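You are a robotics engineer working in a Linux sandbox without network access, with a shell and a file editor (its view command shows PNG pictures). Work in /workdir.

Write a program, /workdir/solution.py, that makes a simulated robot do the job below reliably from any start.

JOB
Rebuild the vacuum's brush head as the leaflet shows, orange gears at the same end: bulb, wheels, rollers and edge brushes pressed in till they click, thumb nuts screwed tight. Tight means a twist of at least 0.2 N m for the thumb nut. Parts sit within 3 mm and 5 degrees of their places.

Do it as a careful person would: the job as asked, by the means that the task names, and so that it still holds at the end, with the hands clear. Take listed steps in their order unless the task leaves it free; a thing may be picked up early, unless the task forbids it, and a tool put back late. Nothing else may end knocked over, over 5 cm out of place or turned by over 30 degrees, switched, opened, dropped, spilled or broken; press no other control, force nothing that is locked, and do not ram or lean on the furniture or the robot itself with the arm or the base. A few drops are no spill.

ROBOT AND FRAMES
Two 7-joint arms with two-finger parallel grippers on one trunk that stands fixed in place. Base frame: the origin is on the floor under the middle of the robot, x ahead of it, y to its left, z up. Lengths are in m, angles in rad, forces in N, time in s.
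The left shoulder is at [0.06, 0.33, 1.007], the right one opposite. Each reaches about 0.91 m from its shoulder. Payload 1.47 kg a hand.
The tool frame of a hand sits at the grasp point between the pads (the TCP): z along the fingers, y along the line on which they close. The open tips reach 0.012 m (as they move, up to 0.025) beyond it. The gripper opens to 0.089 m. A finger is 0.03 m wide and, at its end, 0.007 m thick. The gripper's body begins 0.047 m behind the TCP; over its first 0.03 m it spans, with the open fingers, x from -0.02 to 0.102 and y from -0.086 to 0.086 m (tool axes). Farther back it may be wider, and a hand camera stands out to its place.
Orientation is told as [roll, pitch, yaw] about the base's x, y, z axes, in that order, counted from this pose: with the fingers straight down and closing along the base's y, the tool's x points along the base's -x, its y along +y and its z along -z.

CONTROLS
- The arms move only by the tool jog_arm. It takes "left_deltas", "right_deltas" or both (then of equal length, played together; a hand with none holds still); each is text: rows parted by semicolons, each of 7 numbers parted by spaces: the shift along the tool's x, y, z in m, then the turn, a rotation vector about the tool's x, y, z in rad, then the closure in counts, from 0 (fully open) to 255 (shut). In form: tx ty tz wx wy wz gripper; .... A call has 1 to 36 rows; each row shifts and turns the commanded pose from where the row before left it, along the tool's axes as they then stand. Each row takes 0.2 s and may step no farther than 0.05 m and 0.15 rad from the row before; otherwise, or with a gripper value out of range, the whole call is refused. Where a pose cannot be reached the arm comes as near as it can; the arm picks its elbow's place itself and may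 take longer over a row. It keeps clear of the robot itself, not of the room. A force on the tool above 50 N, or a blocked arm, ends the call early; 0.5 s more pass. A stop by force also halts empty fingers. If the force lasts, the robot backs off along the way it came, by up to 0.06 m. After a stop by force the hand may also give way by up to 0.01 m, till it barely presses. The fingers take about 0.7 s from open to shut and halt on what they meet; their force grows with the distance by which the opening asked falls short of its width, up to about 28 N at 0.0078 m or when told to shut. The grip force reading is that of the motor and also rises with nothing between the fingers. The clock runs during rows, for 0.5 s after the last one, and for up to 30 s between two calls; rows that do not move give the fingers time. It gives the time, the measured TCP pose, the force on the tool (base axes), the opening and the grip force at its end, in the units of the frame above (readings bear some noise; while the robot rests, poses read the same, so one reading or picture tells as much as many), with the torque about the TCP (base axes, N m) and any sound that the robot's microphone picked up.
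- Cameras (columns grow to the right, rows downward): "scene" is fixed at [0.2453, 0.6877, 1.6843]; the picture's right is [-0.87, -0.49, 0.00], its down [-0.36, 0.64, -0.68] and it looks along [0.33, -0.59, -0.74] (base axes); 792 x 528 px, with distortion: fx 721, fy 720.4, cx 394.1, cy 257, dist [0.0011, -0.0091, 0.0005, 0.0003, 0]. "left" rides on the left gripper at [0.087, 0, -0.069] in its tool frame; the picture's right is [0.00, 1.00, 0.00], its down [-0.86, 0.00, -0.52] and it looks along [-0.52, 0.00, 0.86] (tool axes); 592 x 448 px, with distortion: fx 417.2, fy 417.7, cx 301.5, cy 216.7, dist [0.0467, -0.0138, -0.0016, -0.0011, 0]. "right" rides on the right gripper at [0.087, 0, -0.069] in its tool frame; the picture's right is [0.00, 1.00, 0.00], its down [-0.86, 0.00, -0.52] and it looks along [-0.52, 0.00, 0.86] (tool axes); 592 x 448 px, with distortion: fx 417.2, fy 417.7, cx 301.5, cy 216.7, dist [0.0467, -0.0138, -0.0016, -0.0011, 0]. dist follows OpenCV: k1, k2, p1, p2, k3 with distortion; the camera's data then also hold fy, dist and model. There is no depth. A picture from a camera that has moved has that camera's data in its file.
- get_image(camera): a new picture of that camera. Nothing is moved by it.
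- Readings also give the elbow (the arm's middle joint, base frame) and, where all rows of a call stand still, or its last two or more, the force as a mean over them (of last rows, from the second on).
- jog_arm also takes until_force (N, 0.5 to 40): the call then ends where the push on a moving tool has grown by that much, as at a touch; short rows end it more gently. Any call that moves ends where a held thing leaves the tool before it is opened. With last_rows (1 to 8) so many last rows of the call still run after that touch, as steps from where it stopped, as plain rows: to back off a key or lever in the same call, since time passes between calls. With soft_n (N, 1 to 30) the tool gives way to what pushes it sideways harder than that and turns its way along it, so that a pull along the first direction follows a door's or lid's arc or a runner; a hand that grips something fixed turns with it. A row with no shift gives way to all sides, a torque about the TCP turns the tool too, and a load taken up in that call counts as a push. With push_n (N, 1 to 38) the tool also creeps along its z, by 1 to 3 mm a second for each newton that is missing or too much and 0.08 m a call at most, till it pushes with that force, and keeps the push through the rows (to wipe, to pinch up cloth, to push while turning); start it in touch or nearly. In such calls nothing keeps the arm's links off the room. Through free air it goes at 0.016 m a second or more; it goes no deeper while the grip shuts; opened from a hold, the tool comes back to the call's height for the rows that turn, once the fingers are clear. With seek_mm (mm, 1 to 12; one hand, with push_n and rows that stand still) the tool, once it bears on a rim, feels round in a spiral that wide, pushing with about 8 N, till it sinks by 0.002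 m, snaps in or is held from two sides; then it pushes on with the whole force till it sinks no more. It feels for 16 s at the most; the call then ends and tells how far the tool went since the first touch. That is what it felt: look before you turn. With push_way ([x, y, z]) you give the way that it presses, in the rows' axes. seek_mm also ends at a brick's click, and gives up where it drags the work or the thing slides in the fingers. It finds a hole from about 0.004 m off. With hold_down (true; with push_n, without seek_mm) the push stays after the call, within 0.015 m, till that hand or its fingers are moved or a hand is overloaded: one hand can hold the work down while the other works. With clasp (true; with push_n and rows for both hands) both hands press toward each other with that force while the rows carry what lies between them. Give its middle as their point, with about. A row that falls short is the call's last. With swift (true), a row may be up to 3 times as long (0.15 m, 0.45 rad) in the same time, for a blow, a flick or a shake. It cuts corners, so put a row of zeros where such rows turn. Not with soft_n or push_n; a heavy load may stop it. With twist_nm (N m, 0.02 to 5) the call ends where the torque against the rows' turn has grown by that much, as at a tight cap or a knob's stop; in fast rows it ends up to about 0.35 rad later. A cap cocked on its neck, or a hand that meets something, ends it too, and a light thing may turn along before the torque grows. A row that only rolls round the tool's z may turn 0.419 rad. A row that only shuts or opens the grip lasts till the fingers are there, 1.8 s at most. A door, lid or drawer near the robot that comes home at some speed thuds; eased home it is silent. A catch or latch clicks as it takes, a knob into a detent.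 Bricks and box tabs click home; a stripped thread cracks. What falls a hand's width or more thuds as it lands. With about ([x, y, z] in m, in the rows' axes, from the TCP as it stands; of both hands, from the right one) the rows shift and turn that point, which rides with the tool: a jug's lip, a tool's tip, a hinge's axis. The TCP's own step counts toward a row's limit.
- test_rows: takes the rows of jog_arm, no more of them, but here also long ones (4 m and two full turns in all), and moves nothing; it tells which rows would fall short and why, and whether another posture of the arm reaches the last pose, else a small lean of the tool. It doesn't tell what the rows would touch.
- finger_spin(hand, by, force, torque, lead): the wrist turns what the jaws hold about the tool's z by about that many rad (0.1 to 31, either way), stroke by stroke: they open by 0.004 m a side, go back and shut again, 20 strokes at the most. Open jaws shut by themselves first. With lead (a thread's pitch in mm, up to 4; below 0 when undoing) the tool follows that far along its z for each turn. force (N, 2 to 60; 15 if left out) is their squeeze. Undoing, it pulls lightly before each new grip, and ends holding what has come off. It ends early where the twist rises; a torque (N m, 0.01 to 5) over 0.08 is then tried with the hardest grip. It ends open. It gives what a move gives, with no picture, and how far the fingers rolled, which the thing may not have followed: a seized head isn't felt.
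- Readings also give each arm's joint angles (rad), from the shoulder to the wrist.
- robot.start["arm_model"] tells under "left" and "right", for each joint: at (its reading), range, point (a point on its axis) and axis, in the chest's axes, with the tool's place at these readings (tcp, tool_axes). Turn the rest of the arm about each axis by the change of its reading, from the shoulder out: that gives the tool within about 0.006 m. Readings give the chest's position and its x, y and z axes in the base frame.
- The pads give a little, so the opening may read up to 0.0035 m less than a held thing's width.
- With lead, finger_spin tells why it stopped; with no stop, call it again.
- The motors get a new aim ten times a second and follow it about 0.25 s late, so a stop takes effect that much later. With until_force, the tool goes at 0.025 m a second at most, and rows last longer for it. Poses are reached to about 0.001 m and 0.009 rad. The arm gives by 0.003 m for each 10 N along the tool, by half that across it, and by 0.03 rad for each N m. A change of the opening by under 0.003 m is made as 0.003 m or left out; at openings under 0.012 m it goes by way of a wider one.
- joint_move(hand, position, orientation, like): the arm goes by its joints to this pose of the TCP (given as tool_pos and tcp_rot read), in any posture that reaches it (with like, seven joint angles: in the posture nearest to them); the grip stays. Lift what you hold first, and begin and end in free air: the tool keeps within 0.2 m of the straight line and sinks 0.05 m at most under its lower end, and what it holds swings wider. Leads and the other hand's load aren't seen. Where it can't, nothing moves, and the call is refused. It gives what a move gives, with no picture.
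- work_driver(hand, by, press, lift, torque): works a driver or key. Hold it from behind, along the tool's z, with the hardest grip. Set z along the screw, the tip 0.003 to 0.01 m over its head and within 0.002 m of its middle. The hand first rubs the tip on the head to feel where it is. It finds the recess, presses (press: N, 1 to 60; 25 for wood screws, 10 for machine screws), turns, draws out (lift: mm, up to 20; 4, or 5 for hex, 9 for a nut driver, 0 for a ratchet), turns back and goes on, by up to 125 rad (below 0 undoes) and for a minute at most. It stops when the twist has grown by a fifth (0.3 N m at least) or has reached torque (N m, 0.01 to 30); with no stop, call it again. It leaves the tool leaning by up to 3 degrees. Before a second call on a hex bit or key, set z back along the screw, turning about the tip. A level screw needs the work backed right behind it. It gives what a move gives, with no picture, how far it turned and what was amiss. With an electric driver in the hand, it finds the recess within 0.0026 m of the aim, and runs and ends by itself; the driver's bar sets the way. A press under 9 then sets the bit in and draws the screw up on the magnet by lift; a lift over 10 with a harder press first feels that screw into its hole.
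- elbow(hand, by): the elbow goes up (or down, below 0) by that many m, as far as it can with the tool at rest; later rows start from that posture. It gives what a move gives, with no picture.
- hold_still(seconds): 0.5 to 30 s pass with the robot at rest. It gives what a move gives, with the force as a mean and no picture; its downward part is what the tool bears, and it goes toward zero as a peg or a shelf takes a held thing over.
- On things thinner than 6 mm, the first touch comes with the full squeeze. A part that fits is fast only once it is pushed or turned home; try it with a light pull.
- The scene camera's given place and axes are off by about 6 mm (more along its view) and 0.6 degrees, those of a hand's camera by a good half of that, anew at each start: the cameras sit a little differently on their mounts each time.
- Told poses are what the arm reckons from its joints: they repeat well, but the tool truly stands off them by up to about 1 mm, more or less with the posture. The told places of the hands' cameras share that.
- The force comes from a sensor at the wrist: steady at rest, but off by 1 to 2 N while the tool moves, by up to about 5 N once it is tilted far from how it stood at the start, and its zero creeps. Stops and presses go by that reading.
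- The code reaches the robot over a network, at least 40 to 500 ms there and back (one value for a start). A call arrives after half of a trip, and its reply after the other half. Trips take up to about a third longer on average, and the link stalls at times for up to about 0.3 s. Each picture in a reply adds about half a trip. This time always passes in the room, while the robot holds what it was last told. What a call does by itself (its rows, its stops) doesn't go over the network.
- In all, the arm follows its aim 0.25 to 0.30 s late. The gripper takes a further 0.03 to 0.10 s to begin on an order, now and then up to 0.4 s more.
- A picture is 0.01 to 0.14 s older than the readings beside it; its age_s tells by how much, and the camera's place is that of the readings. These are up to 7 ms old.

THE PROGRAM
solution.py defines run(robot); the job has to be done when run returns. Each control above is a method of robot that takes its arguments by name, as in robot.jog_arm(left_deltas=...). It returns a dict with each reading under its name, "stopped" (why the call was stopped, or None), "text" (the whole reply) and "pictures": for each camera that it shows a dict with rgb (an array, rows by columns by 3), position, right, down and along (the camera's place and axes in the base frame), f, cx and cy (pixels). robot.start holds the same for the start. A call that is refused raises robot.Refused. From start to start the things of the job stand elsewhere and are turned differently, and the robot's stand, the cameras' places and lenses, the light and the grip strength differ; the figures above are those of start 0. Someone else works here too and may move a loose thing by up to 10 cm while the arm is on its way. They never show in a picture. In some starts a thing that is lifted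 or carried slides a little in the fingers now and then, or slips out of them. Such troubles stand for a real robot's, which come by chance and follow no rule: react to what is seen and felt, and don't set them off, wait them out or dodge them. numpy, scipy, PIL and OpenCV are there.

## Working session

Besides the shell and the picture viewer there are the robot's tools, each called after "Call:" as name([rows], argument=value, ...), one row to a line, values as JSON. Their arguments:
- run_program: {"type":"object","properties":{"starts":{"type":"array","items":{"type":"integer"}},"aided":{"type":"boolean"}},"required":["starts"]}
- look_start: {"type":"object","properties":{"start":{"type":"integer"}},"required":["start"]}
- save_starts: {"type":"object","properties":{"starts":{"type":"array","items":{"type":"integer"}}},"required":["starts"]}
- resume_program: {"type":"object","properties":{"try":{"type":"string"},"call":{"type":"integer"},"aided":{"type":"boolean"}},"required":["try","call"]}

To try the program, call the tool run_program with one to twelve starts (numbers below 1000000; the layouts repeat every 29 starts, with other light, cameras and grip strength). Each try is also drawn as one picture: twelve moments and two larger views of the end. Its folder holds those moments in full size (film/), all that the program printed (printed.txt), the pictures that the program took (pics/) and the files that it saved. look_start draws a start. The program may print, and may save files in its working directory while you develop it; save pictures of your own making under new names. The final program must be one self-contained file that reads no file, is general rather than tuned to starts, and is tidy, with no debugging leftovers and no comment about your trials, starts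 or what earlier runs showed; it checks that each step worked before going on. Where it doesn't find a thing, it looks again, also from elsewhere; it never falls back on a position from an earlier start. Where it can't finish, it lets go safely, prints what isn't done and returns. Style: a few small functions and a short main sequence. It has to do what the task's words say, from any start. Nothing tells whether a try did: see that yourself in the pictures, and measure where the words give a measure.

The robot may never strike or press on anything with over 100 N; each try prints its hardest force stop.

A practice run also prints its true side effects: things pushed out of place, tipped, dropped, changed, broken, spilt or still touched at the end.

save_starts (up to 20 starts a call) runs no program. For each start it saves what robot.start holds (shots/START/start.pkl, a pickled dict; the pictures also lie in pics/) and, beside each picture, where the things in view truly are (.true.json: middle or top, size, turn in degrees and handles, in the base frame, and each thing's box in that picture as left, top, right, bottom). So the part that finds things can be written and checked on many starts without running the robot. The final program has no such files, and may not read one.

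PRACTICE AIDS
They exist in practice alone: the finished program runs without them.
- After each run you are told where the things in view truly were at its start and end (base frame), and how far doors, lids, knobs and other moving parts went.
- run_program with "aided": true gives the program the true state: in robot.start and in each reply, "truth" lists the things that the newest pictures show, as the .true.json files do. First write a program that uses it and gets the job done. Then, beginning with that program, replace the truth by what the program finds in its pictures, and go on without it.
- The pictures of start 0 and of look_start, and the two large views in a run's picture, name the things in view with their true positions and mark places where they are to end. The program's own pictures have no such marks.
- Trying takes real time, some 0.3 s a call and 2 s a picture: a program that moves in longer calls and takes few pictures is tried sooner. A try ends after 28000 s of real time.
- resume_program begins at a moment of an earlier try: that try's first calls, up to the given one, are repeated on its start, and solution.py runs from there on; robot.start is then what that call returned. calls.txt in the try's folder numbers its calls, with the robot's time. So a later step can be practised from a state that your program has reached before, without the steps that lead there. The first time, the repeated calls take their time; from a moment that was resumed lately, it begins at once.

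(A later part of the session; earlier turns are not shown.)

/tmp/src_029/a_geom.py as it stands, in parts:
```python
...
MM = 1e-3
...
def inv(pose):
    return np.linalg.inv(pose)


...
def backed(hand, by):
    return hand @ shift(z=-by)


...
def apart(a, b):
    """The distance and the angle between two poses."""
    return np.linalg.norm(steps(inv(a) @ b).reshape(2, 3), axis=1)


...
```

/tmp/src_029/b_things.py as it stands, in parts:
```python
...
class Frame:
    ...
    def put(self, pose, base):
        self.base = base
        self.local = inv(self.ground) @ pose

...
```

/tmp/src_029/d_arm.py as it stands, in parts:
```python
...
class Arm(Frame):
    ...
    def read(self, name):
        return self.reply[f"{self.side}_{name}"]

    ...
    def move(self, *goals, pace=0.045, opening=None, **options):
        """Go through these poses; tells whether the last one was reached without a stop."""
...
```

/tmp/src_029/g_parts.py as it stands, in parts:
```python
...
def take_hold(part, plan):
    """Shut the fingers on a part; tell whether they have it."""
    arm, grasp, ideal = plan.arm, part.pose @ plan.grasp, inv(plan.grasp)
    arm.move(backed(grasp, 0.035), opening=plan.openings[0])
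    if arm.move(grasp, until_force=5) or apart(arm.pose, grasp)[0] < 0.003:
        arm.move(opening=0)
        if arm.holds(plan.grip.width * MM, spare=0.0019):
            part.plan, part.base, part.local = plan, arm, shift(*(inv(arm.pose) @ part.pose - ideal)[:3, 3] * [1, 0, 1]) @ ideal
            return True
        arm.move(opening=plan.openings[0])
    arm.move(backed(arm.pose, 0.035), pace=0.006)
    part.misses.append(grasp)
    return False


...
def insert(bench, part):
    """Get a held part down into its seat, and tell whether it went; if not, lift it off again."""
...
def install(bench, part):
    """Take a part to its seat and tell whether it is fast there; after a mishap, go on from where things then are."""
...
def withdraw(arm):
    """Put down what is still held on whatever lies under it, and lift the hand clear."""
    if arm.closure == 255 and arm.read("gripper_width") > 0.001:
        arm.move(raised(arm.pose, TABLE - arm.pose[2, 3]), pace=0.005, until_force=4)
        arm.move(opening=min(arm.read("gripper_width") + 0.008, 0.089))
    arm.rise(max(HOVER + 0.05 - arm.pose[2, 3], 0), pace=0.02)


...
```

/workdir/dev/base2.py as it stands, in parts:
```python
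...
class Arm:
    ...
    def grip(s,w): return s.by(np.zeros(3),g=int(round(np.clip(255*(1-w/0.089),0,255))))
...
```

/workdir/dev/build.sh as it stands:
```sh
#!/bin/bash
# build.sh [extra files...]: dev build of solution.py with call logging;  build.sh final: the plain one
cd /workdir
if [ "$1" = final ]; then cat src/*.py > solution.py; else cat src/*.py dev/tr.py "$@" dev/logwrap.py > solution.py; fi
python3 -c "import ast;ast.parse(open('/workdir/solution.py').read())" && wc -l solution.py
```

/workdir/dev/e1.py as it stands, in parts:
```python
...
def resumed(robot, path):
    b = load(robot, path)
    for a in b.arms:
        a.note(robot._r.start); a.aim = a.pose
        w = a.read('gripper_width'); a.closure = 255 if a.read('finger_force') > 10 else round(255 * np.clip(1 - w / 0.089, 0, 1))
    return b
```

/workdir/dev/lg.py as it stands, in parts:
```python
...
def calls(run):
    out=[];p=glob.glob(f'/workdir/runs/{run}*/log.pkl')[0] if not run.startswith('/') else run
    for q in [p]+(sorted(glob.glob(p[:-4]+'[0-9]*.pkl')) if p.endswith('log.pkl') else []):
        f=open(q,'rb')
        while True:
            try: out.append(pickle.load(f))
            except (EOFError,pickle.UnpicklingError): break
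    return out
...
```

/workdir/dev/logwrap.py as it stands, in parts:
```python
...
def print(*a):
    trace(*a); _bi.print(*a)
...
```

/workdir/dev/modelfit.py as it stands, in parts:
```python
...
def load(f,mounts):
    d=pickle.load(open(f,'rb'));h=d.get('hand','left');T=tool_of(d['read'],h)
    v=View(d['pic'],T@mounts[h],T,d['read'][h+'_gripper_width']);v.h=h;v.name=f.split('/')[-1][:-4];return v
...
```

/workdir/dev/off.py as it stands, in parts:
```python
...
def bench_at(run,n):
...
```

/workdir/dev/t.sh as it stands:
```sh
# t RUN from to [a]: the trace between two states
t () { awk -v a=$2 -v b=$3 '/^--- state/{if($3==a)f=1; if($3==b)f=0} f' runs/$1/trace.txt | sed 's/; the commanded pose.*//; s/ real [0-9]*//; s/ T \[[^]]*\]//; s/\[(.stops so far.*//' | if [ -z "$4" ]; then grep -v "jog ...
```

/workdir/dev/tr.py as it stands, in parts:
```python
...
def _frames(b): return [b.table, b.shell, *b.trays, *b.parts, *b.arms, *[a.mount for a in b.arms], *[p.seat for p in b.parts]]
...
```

```bash
cd /workdir; grep -n "def tip_reach" -A6 src/*.py; ls -lt dev | head -30; cat dev/tr.py; grep -n "real" runs/029_start430/trace.txt | sed -n '1p;20p;40p;60p;70p;80p'; sed -n 265,276p runs/029_start430/calls.txt | cut -c1-150; ls runs/029_start430 | head -40
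```

```text
src/c_view.py:11:def tip_reach(opening):
src/c_view.py-12-    """How far the finger tips stand beyond the TCP."""
src/c_view.py-13-    return np.interp(opening, [0, 0.02, 0.04, 0.06, 0.075, 0.089], [0.025, 0.0249, 0.0237, 0.0209, 0.0173, 0.012])
src/c_view.py-14-
src/c_view.py-15-
src/c_view.py-16-@functools.cache
src/c_view.py-17-def hand_shape(opening_mm, grown=0):
total 248
-rw-r--r-- 1 agent agent  1480 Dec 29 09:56 mcd.py
-rw-r--r-- 1 agent agent   347 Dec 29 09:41 t.sh
-rw-r--r-- 1 agent agent   555 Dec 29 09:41 sum.sh
-rw-r--r-- 1 agent agent  1029 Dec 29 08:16 mcr.py
-rw-r--r-- 1 agent agent  1563 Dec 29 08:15 lg.py
-rw-r--r-- 1 agent agent  2457 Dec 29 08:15 logwrap.py
-rw-r--r-- 1 agent agent  4273 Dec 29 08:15 mc.py
-rw-r--r-- 1 agent agent   317 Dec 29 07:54 j.sh
-rw-r--r-- 1 agent agent  2428 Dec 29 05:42 ex14.py
-rw-r--r-- 1 agent agent  2239 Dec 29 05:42 mk14.py
-rw-r--r-- 1 agent agent  5120 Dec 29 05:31 tr.py
-rw-r--r-- 1 agent agent  2639 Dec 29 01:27 off.py
-rw-r--r-- 1 agent agent  1531 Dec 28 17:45 ex13.py
-rw-r--r-- 1 agent agent  1643 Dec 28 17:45 mk13.py
-rw-r--r-- 1 agent agent  9388 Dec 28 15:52 drops.pkl
-rw-r--r-- 1 agent agent  1988 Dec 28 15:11 ex12.py
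-rw-r--r-- 1 agent agent  2463 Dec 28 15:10 brief.py
-rw-r--r-- 1 agent agent   186 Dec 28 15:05 s.sh
-rw-r--r-- 1 agent agent    88 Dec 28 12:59 ex11.py
-rw-r--r-- 1 agent agent   278 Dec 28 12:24 ed.py
-rw-r--r-- 1 agent agent  2252 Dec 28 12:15 refit.py
-rw-r--r-- 1 agent agent   547 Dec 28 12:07 ov.py
-rw-r--r-- 1 agent agent   386 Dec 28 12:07 rep.py
-rw-r--r-- 1 agent agent   140 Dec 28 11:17 ex10.py
-rw-r--r-- 1 agent agent   980 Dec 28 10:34 ex9.py
-rw-r--r-- 1 agent agent   423 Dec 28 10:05 z.py
-rw-r--r-- 1 agent agent   433 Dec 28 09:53 e1.py
-rw-r--r-- 1 agent agent   256 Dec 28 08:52 ex6.py
-rw-r--r-- 1 agent agent   690 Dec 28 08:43 ex8.py


# ---- development only: tracing and checkpoints
def _wrap(cls, name, fmt):
    f = getattr(cls, name) if cls else globals()[name]
    def g(*a, **k):
        r = f(*a, **k); trace('    ' + name, fmt(r, *a, **k)); return r
    setattr(cls, name, g) if cls else globals().__setitem__(name, g)
def _show(P):
    s = steps(P); return np.round(np.r_[s[:3] * 1e3, np.degrees(s[3:])], 1).tolist()
def _true(p):
    T = [t for t in _TRUTH[0] or [] if p.name.split()[-1] in t['name'] and 'tray' not in t['name']]
    if not T: return ''
    t = min(T, key=lambda t: np.linalg.norm(t['centre'] - p.pose[:3, 3]))
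    return 'true %s yaw %s tilt %s' % (np.round((t['centre'] - p.pose[:3, 3]) * 1e3, 1).tolist(), t['yaw'], t['tilt'])
_TRUTH = [None]
_wrap(Bench, 'match', lambda r, s, v, t, st, sp, sw: '%s span %.3f -> %.2f %s' % (t.name, sp, r, _show(inv(t.seat.pose) @ t.pose) + ['SEAT'] if hasattr(t, 'seat') and t.base is t.seat.base and not t.loose else _show(t.local)) if sp != 0.018 else '.')
_wrap(Bench, 'calibrate', lambda r, s, a: (r, _show(inv(MOUNT) @ a.mount.local), _show(s.shell.local)))
_wrap(None, 'inspect', lambda r, b, p, tol: '%s %s' % (p.name, _true(p)))
_wrap(Bench, 'confirm', lambda r, s, v, p: '%s %s %.2f seat %.1f' % (p.name, r, support(v, [p], s.known, False), 1e3 * apart(p.pose, p.seat.pose)[0]))
_wrap(Bench, 'locate', lambda r, s, v, p: '%s local %s %s' % (p.name, _show(p.local), _true(p)))
_wrap(None, 'next_move', lambda r, b, p: '=== NO PLAN' if r is None else '=== %s %s %s grasp %s open %s %s' % (p.name, r.arm.side, tuple(r.grip), _show(r.grasp @ DOWN), np.round(r.openings, 3), '' if r.site is p.seat else 'SPARE %s' % _show(r.site.local)))
def _frames(b): return [b.table, b.shell, *b.trays, *b.parts, *b.arms, *[a.mount for a in b.arms], *[p.seat for p in b.parts]]
def save(b, tag=''):
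    F = _frames(b); ix = lambda f: None if f is None else [i for i, g in enumerate(F) if g is f][0]
    r = b.arms[0].robot
    st = dict(frames=[(ix(f.base), f.local, getattr(f, 'loose', None)) for f in F], known=[ix(f) for f in b.known],
              arms=[(a.aim, a.closure) for a in b.arms], start={k: v for k, v in _START[0].items() if k != 'pictures'},
              extra={k: v for k, v in b.__dict__.items() if k in ('edge', 'sides', 'origins')})
    _pk.dump(st, open('state%d.pkl' % r._n, 'wb')); trace('--- state', r._n, tag)
_START = [None]
def load(robot, path):
    st = _pk.load(open(path, 'rb')); now = robot.start; robot.start = _START[0] = st['start']; b = Bench(robot); F = _frames(b)
    for f, (base, local, loose) in zip(F[:-len(b.parts)], st['frames']):
        f.base, f.local = None if base is None else F[base], local
        if loose is not None: f.loose = loose
    b.known = [F[i] for i in st['known']]; b.__dict__.update(st['extra']); robot._n = int(path.split('state')[-1][:-4])
    for a, (aim, cl) in zip(b.arms, st['arms']):
        a.aim, a.closure = aim, cl
        if a.side + '_tool_pos' in now: a.note(now)
        else: a.local = aim
    return b
_look = Arm.look
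def _look2(s, *a):
    v = _look(s, *a)
    for p in _BENCH[0].parts:
        if p.base is s: trace('    held %s %s' % (p.name, _true(p)))
    return v
Arm.look = _look2
_wrap(None, 'lower', lambda r, p: '%s HIGH %.1f' % (p.name, r * 1e3))
_wrap(None, 'rub', lambda r, p, reach: '%s %.3f RUBBED %.1f' % (p.name, reach, height_of(p) * 1e3))
_wrap(Bench, 'rummage', lambda r, s, v, p, pt, sp, lk: '%s %d views span %.3f -> %.2f %s' % (p.name, len(v), sp, r[0], _show(r[1])))
_wrap(Bench, 'hunt', lambda r, s, p: '%s on %s %s %s' % (p.name, getattr(p.base, 'name', 'table'), _show(p.local), _true(p)))
_wrap(None, 'gauge', lambda r, b, p: '%s slid %s' % (p.name, _show(p.local @ p.plan.grasp)[:3]))
_tp = Bench.try_pose
def _tp2(s, v, p, pose):
    r = _tp(s, v, p, pose)
    if __import__('sys')._getframe(1).f_code.co_name == 'inspect' or __import__('sys')._getframe(2).f_code.co_name == 'inspect':
        trace('    seatfit %s %d views %.2f out %.1f' % (p.name, len(v), r[0], 1e3 * p.shape.distance(carry(inv(p.seat.pose) @ r[1], p.shape.skin)).max()), _show(inv(p.seat.pose) @ r[1])[:3])
    return r
Bench.try_pose = _tp2
_install = install
def install(b, part):
    save(b, part.name)
    try: return _install(b, part)
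    except Exception as e:
        import traceback; print('DEV FAIL', part.name, repr(e)); trace(traceback.format_exc())
        raise
_ptb = put_trays_back
def put_trays_back(b, places):
    b.origins = places; save(b, 'trays'); _ptb(b, places)
_wrap(Bench, 'survey', lambda r, b: (b.edge, b.sides))
_wrap(None, 'slide', lambda r, b, t, *a: '%s %s' % (t.name, _show(t.local)))
_BENCH = [None]
_binit = Bench.__init__
def _binit2(s, r): _binit(s, r); _BENCH[0] = s
Bench.__init__ = _binit2
_sf = []
def snap(n):
    b = _BENCH[0]; F = _frames(b); ix = lambda f: None if f is None else [i for i, g in enumerate(F) if g is f][0]
    if not _sf: _sf.append(open('snaps.pkl', 'wb'))
    _pk.dump((n, dict(frames=[(ix(f.base), f.local, getattr(f, 'loose', None)) for f in F], known=[ix(f) for f in b.known], extra=dict(edge=b.edge, sides=b.sides))), _sf[0]); _sf[0].flush()
4:  #4 pic left  real 18
135:  #68 pic left  real 512
266:  #145 pic left  real 836
387:  #216 pic left  real 1192
454:  #262 pic left  real 1547
489:  #289 pic left  real 1670
265 591.2 s jog_arm
266 591.3 s get_image
267 594.5 s jog_arm
268 594.6 s get_image
269 598.5 s jog_arm
270 598.6 s get_image
271 604.3 s jog_arm
272 604.4 s get_image
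273 609.8 s jog_arm
274 609.9 s get_image
275 611.4 s jog_arm
276 613.4 s jog_arm
calls.txt
film
film.png
log.pkl
log00333.pkl
pics
printed.txt
snaps.pkl
solution.py
state117.pkl
state137.pkl
state157.pkl
state177.pkl
state197.pkl
state33.pkl
state88.pkl
trace.txt
```

```bash
cd /workdir; grep -l -i "resum\|restore" dev/*.py /tmp/*.py; cat dev/off.py; ls runs | tail -60 | tr '\n' ' '
```

```text
dev/e1.py
# offline helpers: exec this
import sys,glob,time,json
sys.path.insert(0,'/workdir/dev')
from lg import *
for _f in sorted(glob.glob(__import__('os').environ.get('SRC','/workdir/src')+'/*.py')): exec(compile(open(_f).read(),_f,'exec'))
np.set_printoptions(precision=2,suppress=True,linewidth=200)
def tool_of(r,h): return shift(*r[h+'_tool_pos'])@turn(*Rotation.from_euler('xyz',r[h+'_tcp_rot']).as_rotvec())@DOWN
def view_at(C,n,mounts=None):
    h=C[n][1]['camera'];r=[c[2] for c in C[:n] if h+'_tool_pos' in c[2]][-1];p=unpack(C[n][2])['pictures'][h]
    v=View(p,mounts[h] if mounts else Frame(local=MOUNT),tool_of(r,h),r[h+'_gripper_width']);v.rgb=p['rgb'];v.truth=C[n][2].get('truth');return v
def overlay(v,shown,scene=None,sc=1.5,label=''):
    im=nice(v.rgb,sc,label)
    for _,t,pts,n in traces([v],shown,scene or shown):
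        for u in (v.pixels(carry(t.pose,pts))+0.5)*sc-0.5: cv2.circle(im,(int(u[0]*16),int(u[1]*16)),8,(255,0,255),-1,cv2.LINE_AA,4)
    return im
def show(P): s=steps(P);return np.r_[s[:3]*1e3,np.degrees(s[3:])]
import pickle
def bench_at(run,n):
    st=pickle.load(open(f'/workdir/runs/{run}/state{n}.pkl','rb'))
    class R: start=st['start']
    b=Bench(R());F=[b.table, b.shell, *b.trays, *b.parts, *b.arms, *[a.mount for a in b.arms]]
    seats=[p.seat for p in b.parts]
    for f,(base,local,loose) in zip(F,st['frames']):
        f.base,f.local=None if base is None else F[base],local
        if loose is not None: f.loose=loose
    b.known=[F[i] for i in st['known']];b.__dict__.update(st['extra']);b.sides=getattr(b,'sides',None) or (-0.67,0.6);return b
def states(run): return sorted(int(f.split('state')[-1][:-4]) for f in glob.glob(f'/workdir/runs/{run}/state*.pkl'))
_RUNS={}
def snap_at(run,n,b=None):
    """bench as believed after picture n, and that view"""
    if run not in _RUNS: _RUNS[run]=calls(f'/workdir/runs/{run}/log.pkl'),dict(calls(f'/workdir/runs/{run}/snaps.pkl'))
    C,S=_RUNS[run];st=S[n];off=0
    if 'arm_model' in C[0][2] and C[0][2]['t']==0: start=C[0][2]
    else: start=pickle.load(open('/workdir/runs/017_start3/state33.pkl','rb'))['start'];off=min(S)-[c[0] for c in C].index('get_image')
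    class R: pass
    R.start=start
    b=b or Bench(R());F=[b.table, b.shell, *b.trays, *b.parts, *b.arms, *[a.mount for a in b.arms]]
    for f,(base,local,loose) in zip(F,st['frames']):
        f.base,f.local=None if base is None else F[base],local
        if loose is not None: f.loose=loose
    b.known=[F[i] for i in st['known']];b.__dict__.update(st['extra']);b.sides=getattr(b,'sides',None) or (-0.67,0.6)
    return b,view_at(C,n-off,{a.side:a.mount for a in b.arms})
013_start1 013_start2 013_start4 014_start0 015_start0 016_start0 017_start0 017_start1 017_start10 017_start3 018_start101 018_start102 018_start103 018_start104 019_start121 019_start124 019_start127 019_start137 021_start201 021_start202 021_start203 021_start204 022_start292 022_start294 022_start295 022_start296 023_start293 023_start300 023_start308 023_start323 024_start297 024_start304 024_start312 024_start315 026_start299 026_start302 026_start303 026_start309 027_start407 027_start415 027_start417 027_start422 028_start406 028_start414 028_start418 028_start419 028_start421 028_start423 028_start425 028_start426 029_start427 029_start429 029_start430 029_start432 029_start433 029_start434 029_start435 029_start436 029_start437 029_start438 
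```

```bash
cd /workdir; python3 - <<'E'
import sys;sys.path.insert(0,'dev')
s=open('src/g_parts.py').read()
old='''    """Shut the fingers on a part; tell whether they have it."""
    arm, grasp, ideal = plan.arm, part.pose @ plan.grasp, inv(plan.grasp)
    arm.move(backed(grasp, 0.035), opening=plan.openings[0])
    if arm.move(grasp, until_force=5) or apart(arm.pose, grasp)[0] < 0.003:
        arm.move(opening=0)
'''
new='''    """Shut the fingers on a part; tell whether they have it. To take a thin part by its edges, they first feel for the floor."""
    arm, grasp, ideal = plan.arm, part.pose @ plan.grasp, inv(plan.grasp)
    by_edges = np.ptp(part.shape.skin[:, Y]) < 0.007 < plan.grip.width * MM
    arm.move(backed(grasp, 0.035), opening=plan.openings[0])
    if arm.move(grasp, until_force=5) or apart(arm.pose, grasp)[0] < 0.003:
        if by_edges and not arm.move(backed(grasp, -0.008), pace=0.001, until_force=3):
            part.put(arm.pose @ ideal, part.base)
        arm.move(opening=0)
'''
assert old in s;open('src/g_parts.py','w').write(s.replace(old,new))
E
grep -n "^X, Y\|def backed" -A2 src/a_geom.py; cat dev/e1.py; cat dev/ex14.py | head -50; python3 - <<'E'
exec(open('/workdir/dev/off.py').read())
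b=bench_at('029_start430',197)
for p in b.parts: print(p.name,np.ptp(p.shape.skin,axis=0)*1e3)
C=calls('/workdir/runs/029_start430/log.pkl');print(C[273][0],[k for k in C[273][2] if 'tool_pos' in k])
E
```

```text
13:X, Y, Z = range(3)
14-
15-
--
64:def backed(hand, by):
65-    return hand @ shift(z=-by)
66-
def tru(r, name):
    return [(np.round(np.array(t['centre']) * 1e3 - [0, 0, 750], 1).tolist(), t['yaw'], t['tilt']) for t in r.get('truth') or [] if name in t['name']]
def resumed(robot, path):
    b = load(robot, path)
    for a in b.arms:
        a.note(robot._r.start); a.aim = a.pose
        w = a.read('gripper_width'); a.closure = 255 if a.read('finger_force') > 10 else round(255 * np.clip(1 - w / 0.089, 0, 1))
    return b
# own drops, and recovery from them
_JOBS = {(0.42, 0.194, 1.087, 0.419, -0.195, 1.085): [(0, 'lift'), (1, 'seat'), (2, 0.9), (3, 0.5), (4, 'lift'), (5, 0.5), (6, 0.7), (7, 0.5), (8, 0.5)], (0.322, 0.633, 1.102, 0.45, -0.108, 1.034): [(8, 'lift'), (9, 'seat'), (5, 'seat'), (6, 'low'), (3, 'slide'), (4, 'seat'), (7, 'seat'), (0, 0.8), (2, 'lift'), (1, 'slide')], (0.518, 0.344, 1.049, 0.451, -0.103, 1.033): [(10, 0.5), (11, 0.6), (12, 'seat'), (13, 0.4), (14, 'seat'), (15, 'seat'), (16, 0.7), (17, 'seat')], (0.446, 0.673, 1.006, 0.364, -0.145, 1.102): [(10, 'slide'), (16, 'low'), (17, 0.3), (15, 0.6), (13, 'lift'), (14, 0.8), (11, 'slide'), (12, 0.3)]}
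def _job():
    key = np.r_[_START[0]['left_tool_pos'], _START[0]['right_tool_pos']]
    return _JOBS[min(_JOBS, key=lambda k: np.abs(key - k).sum())]
_lu, _th, _DROP, _N = line_up, take_hold, {}, [0]
class _Enough(BaseException): pass
_rum = Bench.rummage
def _rum2(s, *a):
    _N[0] += 1
    if _N[0] > 13: raise _Enough
    return _rum(s, *a)
Bench.rummage = _rum2
def _drop(b, part):
    arm = part.base; _DROP.pop(part)
    arm.move(opening=part.plan.grip.width * MM + 0.012); arm.move(opening=0)
    trace('DROP', part.name, _show(part.pose)); save(b, 'dropped'); feel(part)
def take_hold(part, plan):
    if _DROP.get(part) == 'slide':
        _DROP.pop(part); part.put(raised(part.pose, 0.007), part.base); trace('SLIDE', part.name)
    return _th(part, plan)
def line_up(b, part):
    when, arm = _DROP.get(part), part.base
    if part.plan.site is part.seat and when is not None:
        if when == 'low': _lu(b, part)
        elif when != 'lift':
            up = [raised(p, max(HOVER - p[2, 3], 0)) for p in (arm.pose, held_pose(part, LOOK))]
            path = arm.between(*up, 0.01); b.take_turn(arm)
            arm.move(*([*up, held_pose(part, LOOK)] if when == 'seat' else [up[0], path[int(when * (len(path) - 1))]]))
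        _drop(b, part)
    return _lu(b, part)
def run(robot):
    b = Bench(robot); b.survey()
    for k, when in _job():
        part = b.parts[k]; _DROP[part], _N[0] = when, 0; trace('JOB', k, when)
        try: print('RESULT', k, part.name, when, install(b, part), 't %.0f' % max(a.reply['t'] for a in b.arms))
        except (_Enough, Exception) as e:
            print('RESULT', k, part.name, when, 'FAILED', repr(e))
            for a in b.arms: withdraw(a)
            if part in b.known and part.base in b.arms: b.lose(part)
circuit board [60.   6.  37.4]
bulb [14.4 14.4 32. ]
idler gear [23.6 30.2 30.2]
bearing block [12.2 26.2 40. ]
bearing block [12.2 26.2 40. ]
motor [91.   36.59 36.6 ]
lens [102.4   3.2  40. ]
brush roll [247.   32.6  32.6]
rear wheel [25.6  44.79 44.79]
rear wheel [25.6  44.79 44.79]
sole plate [280.4 190.4  16.6]
thumb nut [26.   26.   12.05]
thumb nut [26.   26.   12.05]
front roller [33.62 16.4  16.4 ]
front roller [33.62 16.4  16.4 ]
squeegee [119.6   4.   21. ]
edge brush [11.4 29.4 19. ]
edge brush [11.4 29.4 19. ]
jog_arm ['left_tool_pos', 'right_tool_pos']
```

```bash
cd /workdir; cat > dev/ex15.py <<'E'
def run(robot):
    b = resumed(robot, '/workdir/runs/029_start430/state197.pkl'); F = _frames(b)
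    f = open('/workdir/runs/029_start430/snaps.pkl', 'rb')
    while True:
        n, st = _pk.load(f)
        if n == 272: break
    for g, (base, local, loose) in zip(F[:-len(b.parts)], st['frames']):
        if g not in b.arms:
            g.base, g.local = None if base is None else F[base], local
            if loose is not None: g.loose = loose
    b.known = [F[i] for i in st['known']]; robot._n = 273
    print('RESULT', install(b, b.parts[6]))
    for a in b.arms: withdraw(a)
E
dev/build.sh dev/e1.py dev/ex15.py; python3 - <<'E'
import pickle
f=open('/workdir/runs/029_start430/snaps.pkl','rb')
while True:
    n,st=pickle.load(f)
    if n==272: print(st['frames'][10],st['known']);break
E
```

```text
1959 solution.py
(0, array([[-0.00981453, -0.09125826,  0.99577889,  0.55822848],
       [ 0.99990795, -0.01022581,  0.00891808,  0.08308952],
       [ 0.00936879,  0.99577475,  0.09135023,  0.00389052],
       [ 0.        ,  0.        ,  0.        ,  1.        ]]), False) [1, 2, 11, 12, 13, 3, 17, 18, 19, 14, 15, 16, 20, 21, 4, 5, 6, 7, 8, 9, 10]
```

Call:
resume_program(try="029_start430", call=273, aided=false)

```text
start 430: the program ran to its end; ended at 722 s after 57 calls; force stops 0; side effects: none; picture: runs/030_start430/film.png
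truly, at the start (base frame, m): brush head shell middle [0.703, -0.079, 0.78], turned -90.0 degrees; brush roll middle [0.725, 0.312, 0.778], turned 4.0 degrees; brush motor middle [0.862, 0.187, 0.772], turned -86.0 degrees; idler gear middle [0.665, 0.246, 0.773], turned -86.0 degrees; circuit board middle [0.746, 0.156, 0.773], turned -86.0 degrees; headlamp lens middle [0.796, 0.184, 0.774], turned -86.0 degrees; sole plate middle [0.814, -0.424, 0.771], turned -88.0 degrees; squeegee strip middle [0.684, -0.429, 0.764], turned -88.0 degrees; bearing block middle [0.679, 0.186, 0.774], turned -86.0 degrees; bearing block middle [0.682, 0.131, 0.774], turned -86.0 degrees; headlamp bulb middle [0.73, 0.245, 0.77], turned -86.0 degrees; rear wheel middle [0.607, 0.217, 0.779], turned -86.0 degrees; front roller middle [0.672, -0.324, 0.766], turned -88.0 degrees; edge brush middle [0.622, -0.336, 0.763], turned 2.0 degrees; thumb nut middle [0.63, -0.401, 0.76], turned -88.0 degrees; rear wheel middle [0.612, 0.142, 0.779], turned -86.0 degrees
truly, at the end (base frame, m): brush head shell middle [0.691, -0.076, 0.78], turned -92.0 degrees; brush roll middle [0.63, 0.436, 0.778], turned 0.0 degrees; brush motor middle [0.715, -0.138, 0.776], turned -92.0 degrees; idler gear middle [0.686, -0.178, 0.778], turned 88.0 degrees; circuit board middle [0.721, -0.026, 0.773], turned -92.0 degrees; headlamp lens middle [0.601, -0.072, 0.774], turned -92.0 degrees; sole plate middle [0.735, -0.424, 0.771], turned -90.0 degrees; squeegee strip middle [0.605, -0.424, 0.764], turned -90.0 degrees; bearing block middle [0.662, 0.045, 0.774], turned 88.0 degrees; bearing block middle [0.654, -0.194, 0.774], turned -92.0 degrees; headlamp bulb middle [0.622, -0.073, 0.77],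 turned -110.0 degrees; rear wheel middle [0.505, 0.349, 0.779], turned -90.0 degrees; front roller middle [0.597, -0.319, 0.766], turned -90.0 degrees; edge brush middle [0.547, -0.329, 0.763], turned 2.0 degrees; thumb nut middle [0.552, -0.395, 0.76], turned -90.0 degrees; rear wheel middle [0.506, 0.274, 0.779], turned -90.0 degrees
RESULT True
```

```bash
cd /workdir; sed 's/; the commanded pose.*//; s/ T \[[^]]*\]//' runs/030_start430/trace.txt | cut -c1-190 | head -90
```

```text
--- state 273 lens
    slide drive tray [629.9, 350.9, -0.4, -0.1, 0.1, -89.8]
    slide sole tray [676.8, -425.6, -0.0, -0.1, -0.1, -90.0]
    slide shell [693.1, -68.7, -0.7, 0.1, -0.0, -89.0]
    next_move === lens left (2, 40, -0.5, (40, 0, 0), 0) grasp [40.0, 23.2, -0.0, -90.0, -0.0, -0.0] open [0.056 0.056] SPARE [582.7, 0.0, 190.0, 0.0, 0.0, 0.0]
  #274 t613 jog_a L  [552.0, 122.8, 102.2] [-5.3, -0.6, 90.6] F [0.5, -1.4, -0.4] w60.0 f0 q3 0.42  
  #275 pic left  real 7
    confirm lens True 0.67 seat 159.5
    locate lens local [558.4, 81.6, 3.9, 65.6, 65.5, 72.4] 
  #276 t614 jog_a L  [554.0, 121.2, 62.2] [-5.3, -0.6, 90.5] F [0.4, -1.3, -0.6] w55.9 f0   
  #277 t616 jog_a L {'until_force': 5} [556.5, 121.5, 26.9] [-5.3, -0.6, 90.6] F [0.5, -1.3, -0.5] w55.9 f0   
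  #278 t618 jog_a L {'until_force': 3} [556.4, 120.8, 20.5] [-5.2, -0.5, 90.6] F [-0.5, -1.1, 0.1] w55.9 f1  row 8 (left hand): FORCE
  #279 t620 jog_a L  [548.1, 120.6, 22.2] [-4.7, -0.4, 90.0] F [-20.7, 2.2, 11.2] w40.5 f28   
  #280 t621 jog_a L  [556.9, 120.5, 45.8] [-4.9, -0.6, 90.5] F [0.2, -1.0, -0.8] w40.5 f28   
  #281 t623 jog_a L  [555.7, 121.7, 194.6] [-5.2, -0.4, 90.5] F [0.6, -1.1, -0.9] w40.5 f28 q3 0.46  
  #282 t626 joint L  [543.2, 23.8, 190.1] [90.0, -0.2, 180.0] F [-1.3, -0.3, -0.3] w39.9 f28   
  #283 t629 jog_a R  [583.2, -0.5, 292.1] [0.1, -0.1, -180.0] F [-0.4, -0.2, 0.1] w18.9 f0   
  #284 t630 jog_a L  [542.9, 23.5, 190.0] [90.0, -0.2, 179.9] F [-1.4, -0.6, -0.3] w39.9 f28   
  #285 t631 jog_a R  [582.6, -1.9, 254.1] [0.0, 0.0, 180.0] F [-0.6, -0.1, 0.0] w18.9 f0   
  #286 t634 jog_a R {'until_force': 5} [582.3, -2.2, 217.4] [0.1, -0.1, 180.0] F [-0.6, -0.2, -0.3] w18.9 f0   
  #287 t635 jog_a R  [581.3, 0.5, 217.7] [0.4, 0.0, -179.9] F [-1.4, 4.0, -0.2] w4.1 f25   
  #288 t637 jog_a L  [542.1, 19.6, 191.1] [88.7, 0.0, 179.6] F [-1.1, -0.5, -0.2] w55.6 f0   
  #289 t639 jog_a L  [543.3, 83.7, 190.0] [89.8, -0.1, -179.8] F [-1.4, -0.4, -0.2] w55.6 f0   
  #290 t642 joint L  [420.4, 420.5, 229.5] [0.3, -0.1, -179.9] F [0.4, -1.0, -0.7] w55.9 f0   
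  #291 t645 jog_a R  [603.5, -73.6, 125.7] [-0.4, 0.6, -89.3] F [-0.6, -0.3, -0.5] w2.7 f25 q3 0.55  
  #292 pic right  real 104
    held lens 
    match shell span 0.012 -> 0.60 [692.9, -69.8, 0.0, -0.0, -0.2, -89.7]
  #293 t648 jog_a R {'until_force': 6} [603.1, -71.7, 98.9] [0.4, -0.3, -89.8] F [-0.3, -0.2, -0.2] w2.7 f25 q3 0.53  
  #294 pic right  real 114
    held lens 
  #295 t649 jog_a R {'until_force': 6} [603.1, -71.8, 96.6] [0.4, -0.3, -89.8] F [-0.5, 0.0, 0.6] w2.7 f25 q3 0.53  
  #296 t650 jog_a R {'until_force': 4} [603.2, -71.8, 96.6] [0.4, -0.3, -89.8] F [-0.6, -0.5, 0.4] w2.7 f25 q3 0.53 row 3 (right hand): FORCE
    lower lens HIGH 44.9
  #297 t656 jog_a R {'push_n': 4} [602.6, -72.0, 73.0] [0.2, -0.1, -89.7] F [-0.6, -0.4, 0.0] w2.7 f25 q3 0.51  
  #298 t658 jog_a R {'push_n': 2, 'soft_n': 1} [602.7, -71.7, 69.6] [0.2, -0.1, -89.7] F [-0.6, -0.5, 0.2] w2.7 f25 q3 0.51  
    rub lens 0.002 RUBBED 17.9
  #299 t660 jog_a R {'until_force': 4} [602.6, -71.4, 57.6] [0.2, -0.1, -89.7] F [-0.7, -0.2, 0.6] w2.7 f25 q3 0.50 row 9 (right hand): FORCE
    lower lens HIGH 5.9
  #300 t666 jog_a R {'push_n': 4} [602.8, -70.9, 56.9] [0.1, 0.3, -89.9] F [-2.4, -0.9, 4.3] w3.2 f25 q3 0.50  
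  #301 t668 jog_a R {'push_n': 2, 'soft_n': 1} [602.5, -71.1, 56.9] [0.1, 0.3, -89.9] F [-0.7, -0.1, 0.6] w2.7 f25 q3 0.50  
    rub lens 0.003 RUBBED 5.2
  #302 t669 jog_a R {'until_force': 4} [602.7, -71.2, 56.8] [0.1, 0.5, -90.0] F [-0.6, -0.5, 0.4] w2.7 f25 q3 0.50 row 3 (right hand): FORCE
    lower lens HIGH 5.1
  #303 t675 jog_a R {'push_n': 4} [602.5, -72.4, 56.9] [-0.1, 0.5, -90.7] F [-2.9, -2.5, 4.1] w3.2 f25 q3 0.50  
  #304 t676 jog_a R {'push_n': 2, 'soft_n': 1} [602.4, -72.3, 56.9] [0.0, 0.5, -90.9] F [-0.5, -0.1, 1.8] w3.2 f25 q3 0.49  
    rub lens 0.004 RUBBED 5.2
  #305 t678 jog_a R {'until_force': 4} [602.5, -72.1, 56.9] [0.0, 0.6, -90.9] F [-0.1, -0.2, 0.5] w2.7 f25 q3 0.49 row 3 (right hand): FORCE
    lower lens HIGH 5.2
  #306 t679 jog_a R  [602.2, -72.0, 86.5] [0.0, 0.5, -90.8] F [-1.0, -0.5, -0.5] w2.7 f25 q3 0.51  
  #307 t681 jog_a R  [572.0, -83.2, 123.6] [-0.1, 0.0, -90.8] F [-0.4, -0.2, 0.1] w2.7 f25 q3 0.55  
  #308 t685 jog_a R {'until_force': 6} [572.7, -83.9, 53.1] [-0.1, 0.0, -90.9] F [-0.3, -0.5, 0.6] w2.7 f25 q3 0.50 row 2 (right hand): FORCE
  #309 t686 jog_a R {'until_force': 6} [572.9, -84.1, 52.7] [0.0, 0.4, -90.7] F [-0.6, -0.5, 0.1] w2.7 f25 q3 0.50 row 1 (right hand): FORCE
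  #310 t687 jog_a R {'until_force': 4} [572.8, -83.7, 52.9] [0.3, 0.2, -90.7] F [-0.1, -0.2, 0.4] w2.7 f25 q3 0.50 row 3 (right hand): FORCE
    lower lens HIGH 5.1
  #311 t688 jog_a R  [572.7, -84.7, 73.4] [0.3, 0.2, -90.6] F [-0.4, -0.3, -0.4] w2.7 f25 q3 0.51  
    gauge lens slid [0.9, 0.1, 5.1]
  #312 t690 jog_a R  [603.1, -71.0, 132.1] [0.1, -0.4, -90.1] F [-0.3, -0.1, 0.2] w2.7 f24 q3 0.52  
  #313 pic right  real 308
    held lens 
    match shell span 0.012 -> 0.60 [691.2, -74.0, 0.1, 0.1, -0.1, -91.4]
  #314 t693 jog_a R {'until_force': 6} [601.0, -72.5, 104.4] [0.4, -0.3, -91.1] F [-0.3, -0.3, 0.1] w2.7 f25 q3 0.50  
  #315 pic right  real 320
    held lens 
  #316 t694 jog_a R {'until_force': 6} [600.9, -72.5, 100.8] [0.4, -0.3, -91.6] F [-0.6, -0.3, -0.2] w2.7 f25 q3 0.50  
  #317 t696 jog_a R {'until_force': 4} [601.3, -72.7, 96.2] [0.5, -0.6, -91.7] F [-0.8, -0.6, 0.1] w2.7 f25 q3 0.49 row 5 (right hand): FORCE
    lower lens HIGH 39.3
  #318 t702 jog_a R {'push_n': 4} [601.2, -72.6, 57.1] [0.4, -0.1, -91.6] F [-1.4, -1.9, 2.9] w2.7 f25 q3 0.47  
  #319 t704 jog_a R {'push_n': 2, 'soft_n': 1} [600.7, -72.5, 57.1] [0.4, -0.1, -91.9] F [1.4, -0.3, 1.9] w3.2 f25 q3 0.47  
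    rub lens 0.002 RUBBED 0.2
  #320 t705 jog_a R {'until_force': 4} [600.7, -72.8, 57.0] [0.3, 0.0, -91.8] F [-0.3, -0.9, 1.0] w2.7 f25 q3 0.47 row 2 (right hand): FORCE
    lower lens HIGH 0.1
  #321 t706 jog_a R  [600.7, -72.8, 56.9] [0.3, 0.0, -91.8] F [-0.6, -0.3, -0.2] w8.0 f0 q3 0.47  
  #322 t707 jog_a R  [600.6, -72.3, 82.7] [0.3, 0.0, -91.8] F [-0.5, -0.2, -0.2] w8.0 f0 q3 0.49  
  #323 t710 jog_a R  [609.8, -67.6, 157.7] [0.1, -0.1, -154.5] F [-0.7, -0.4, -0.1] w88.7 f0   
  #324 pic right  real 387
  #325 t713 jog_a R  [607.7, -79.2, 157.3] [0.2, 0.1, 131.3] F [-0.5, -0.4, -0.1] w88.7 f0   
  #326 pic right  real 393
  #327 t718 jog_a R  [599.2, -62.0, 157.6] [-0.2, -0.1, -79.9] F [-0.6, -0.3, 0.0] w88.7 f0 q3 0.55  
  #328 pic right  real 403
    match shell span 0.012 -> 0.63 [691.0, -75.9, -0.0, -0.0, -0.1, -92.1]
    seatfit lens 3 views 0.62 out 0.9 [-0.5, 0.0, 0.5]
    seatfit lens 3 views 0.62 out 0.9 [-0.5, 0.0, 0.5]
    inspect lens 
RESULT True
  #329 t721 jog_a L  [420.4, 420.4, 229.6] [0.2, -0.2, -179.9] F [0.5, -1.0, -0.6] w55.9 f0   
  #330 t722 jog_a R  [599.4, -62.0, 194.8] [-0.1, 0.0, -80.0] F [-0.3, -0.4, -0.6] w88.7 f0 q3 0.56  
```

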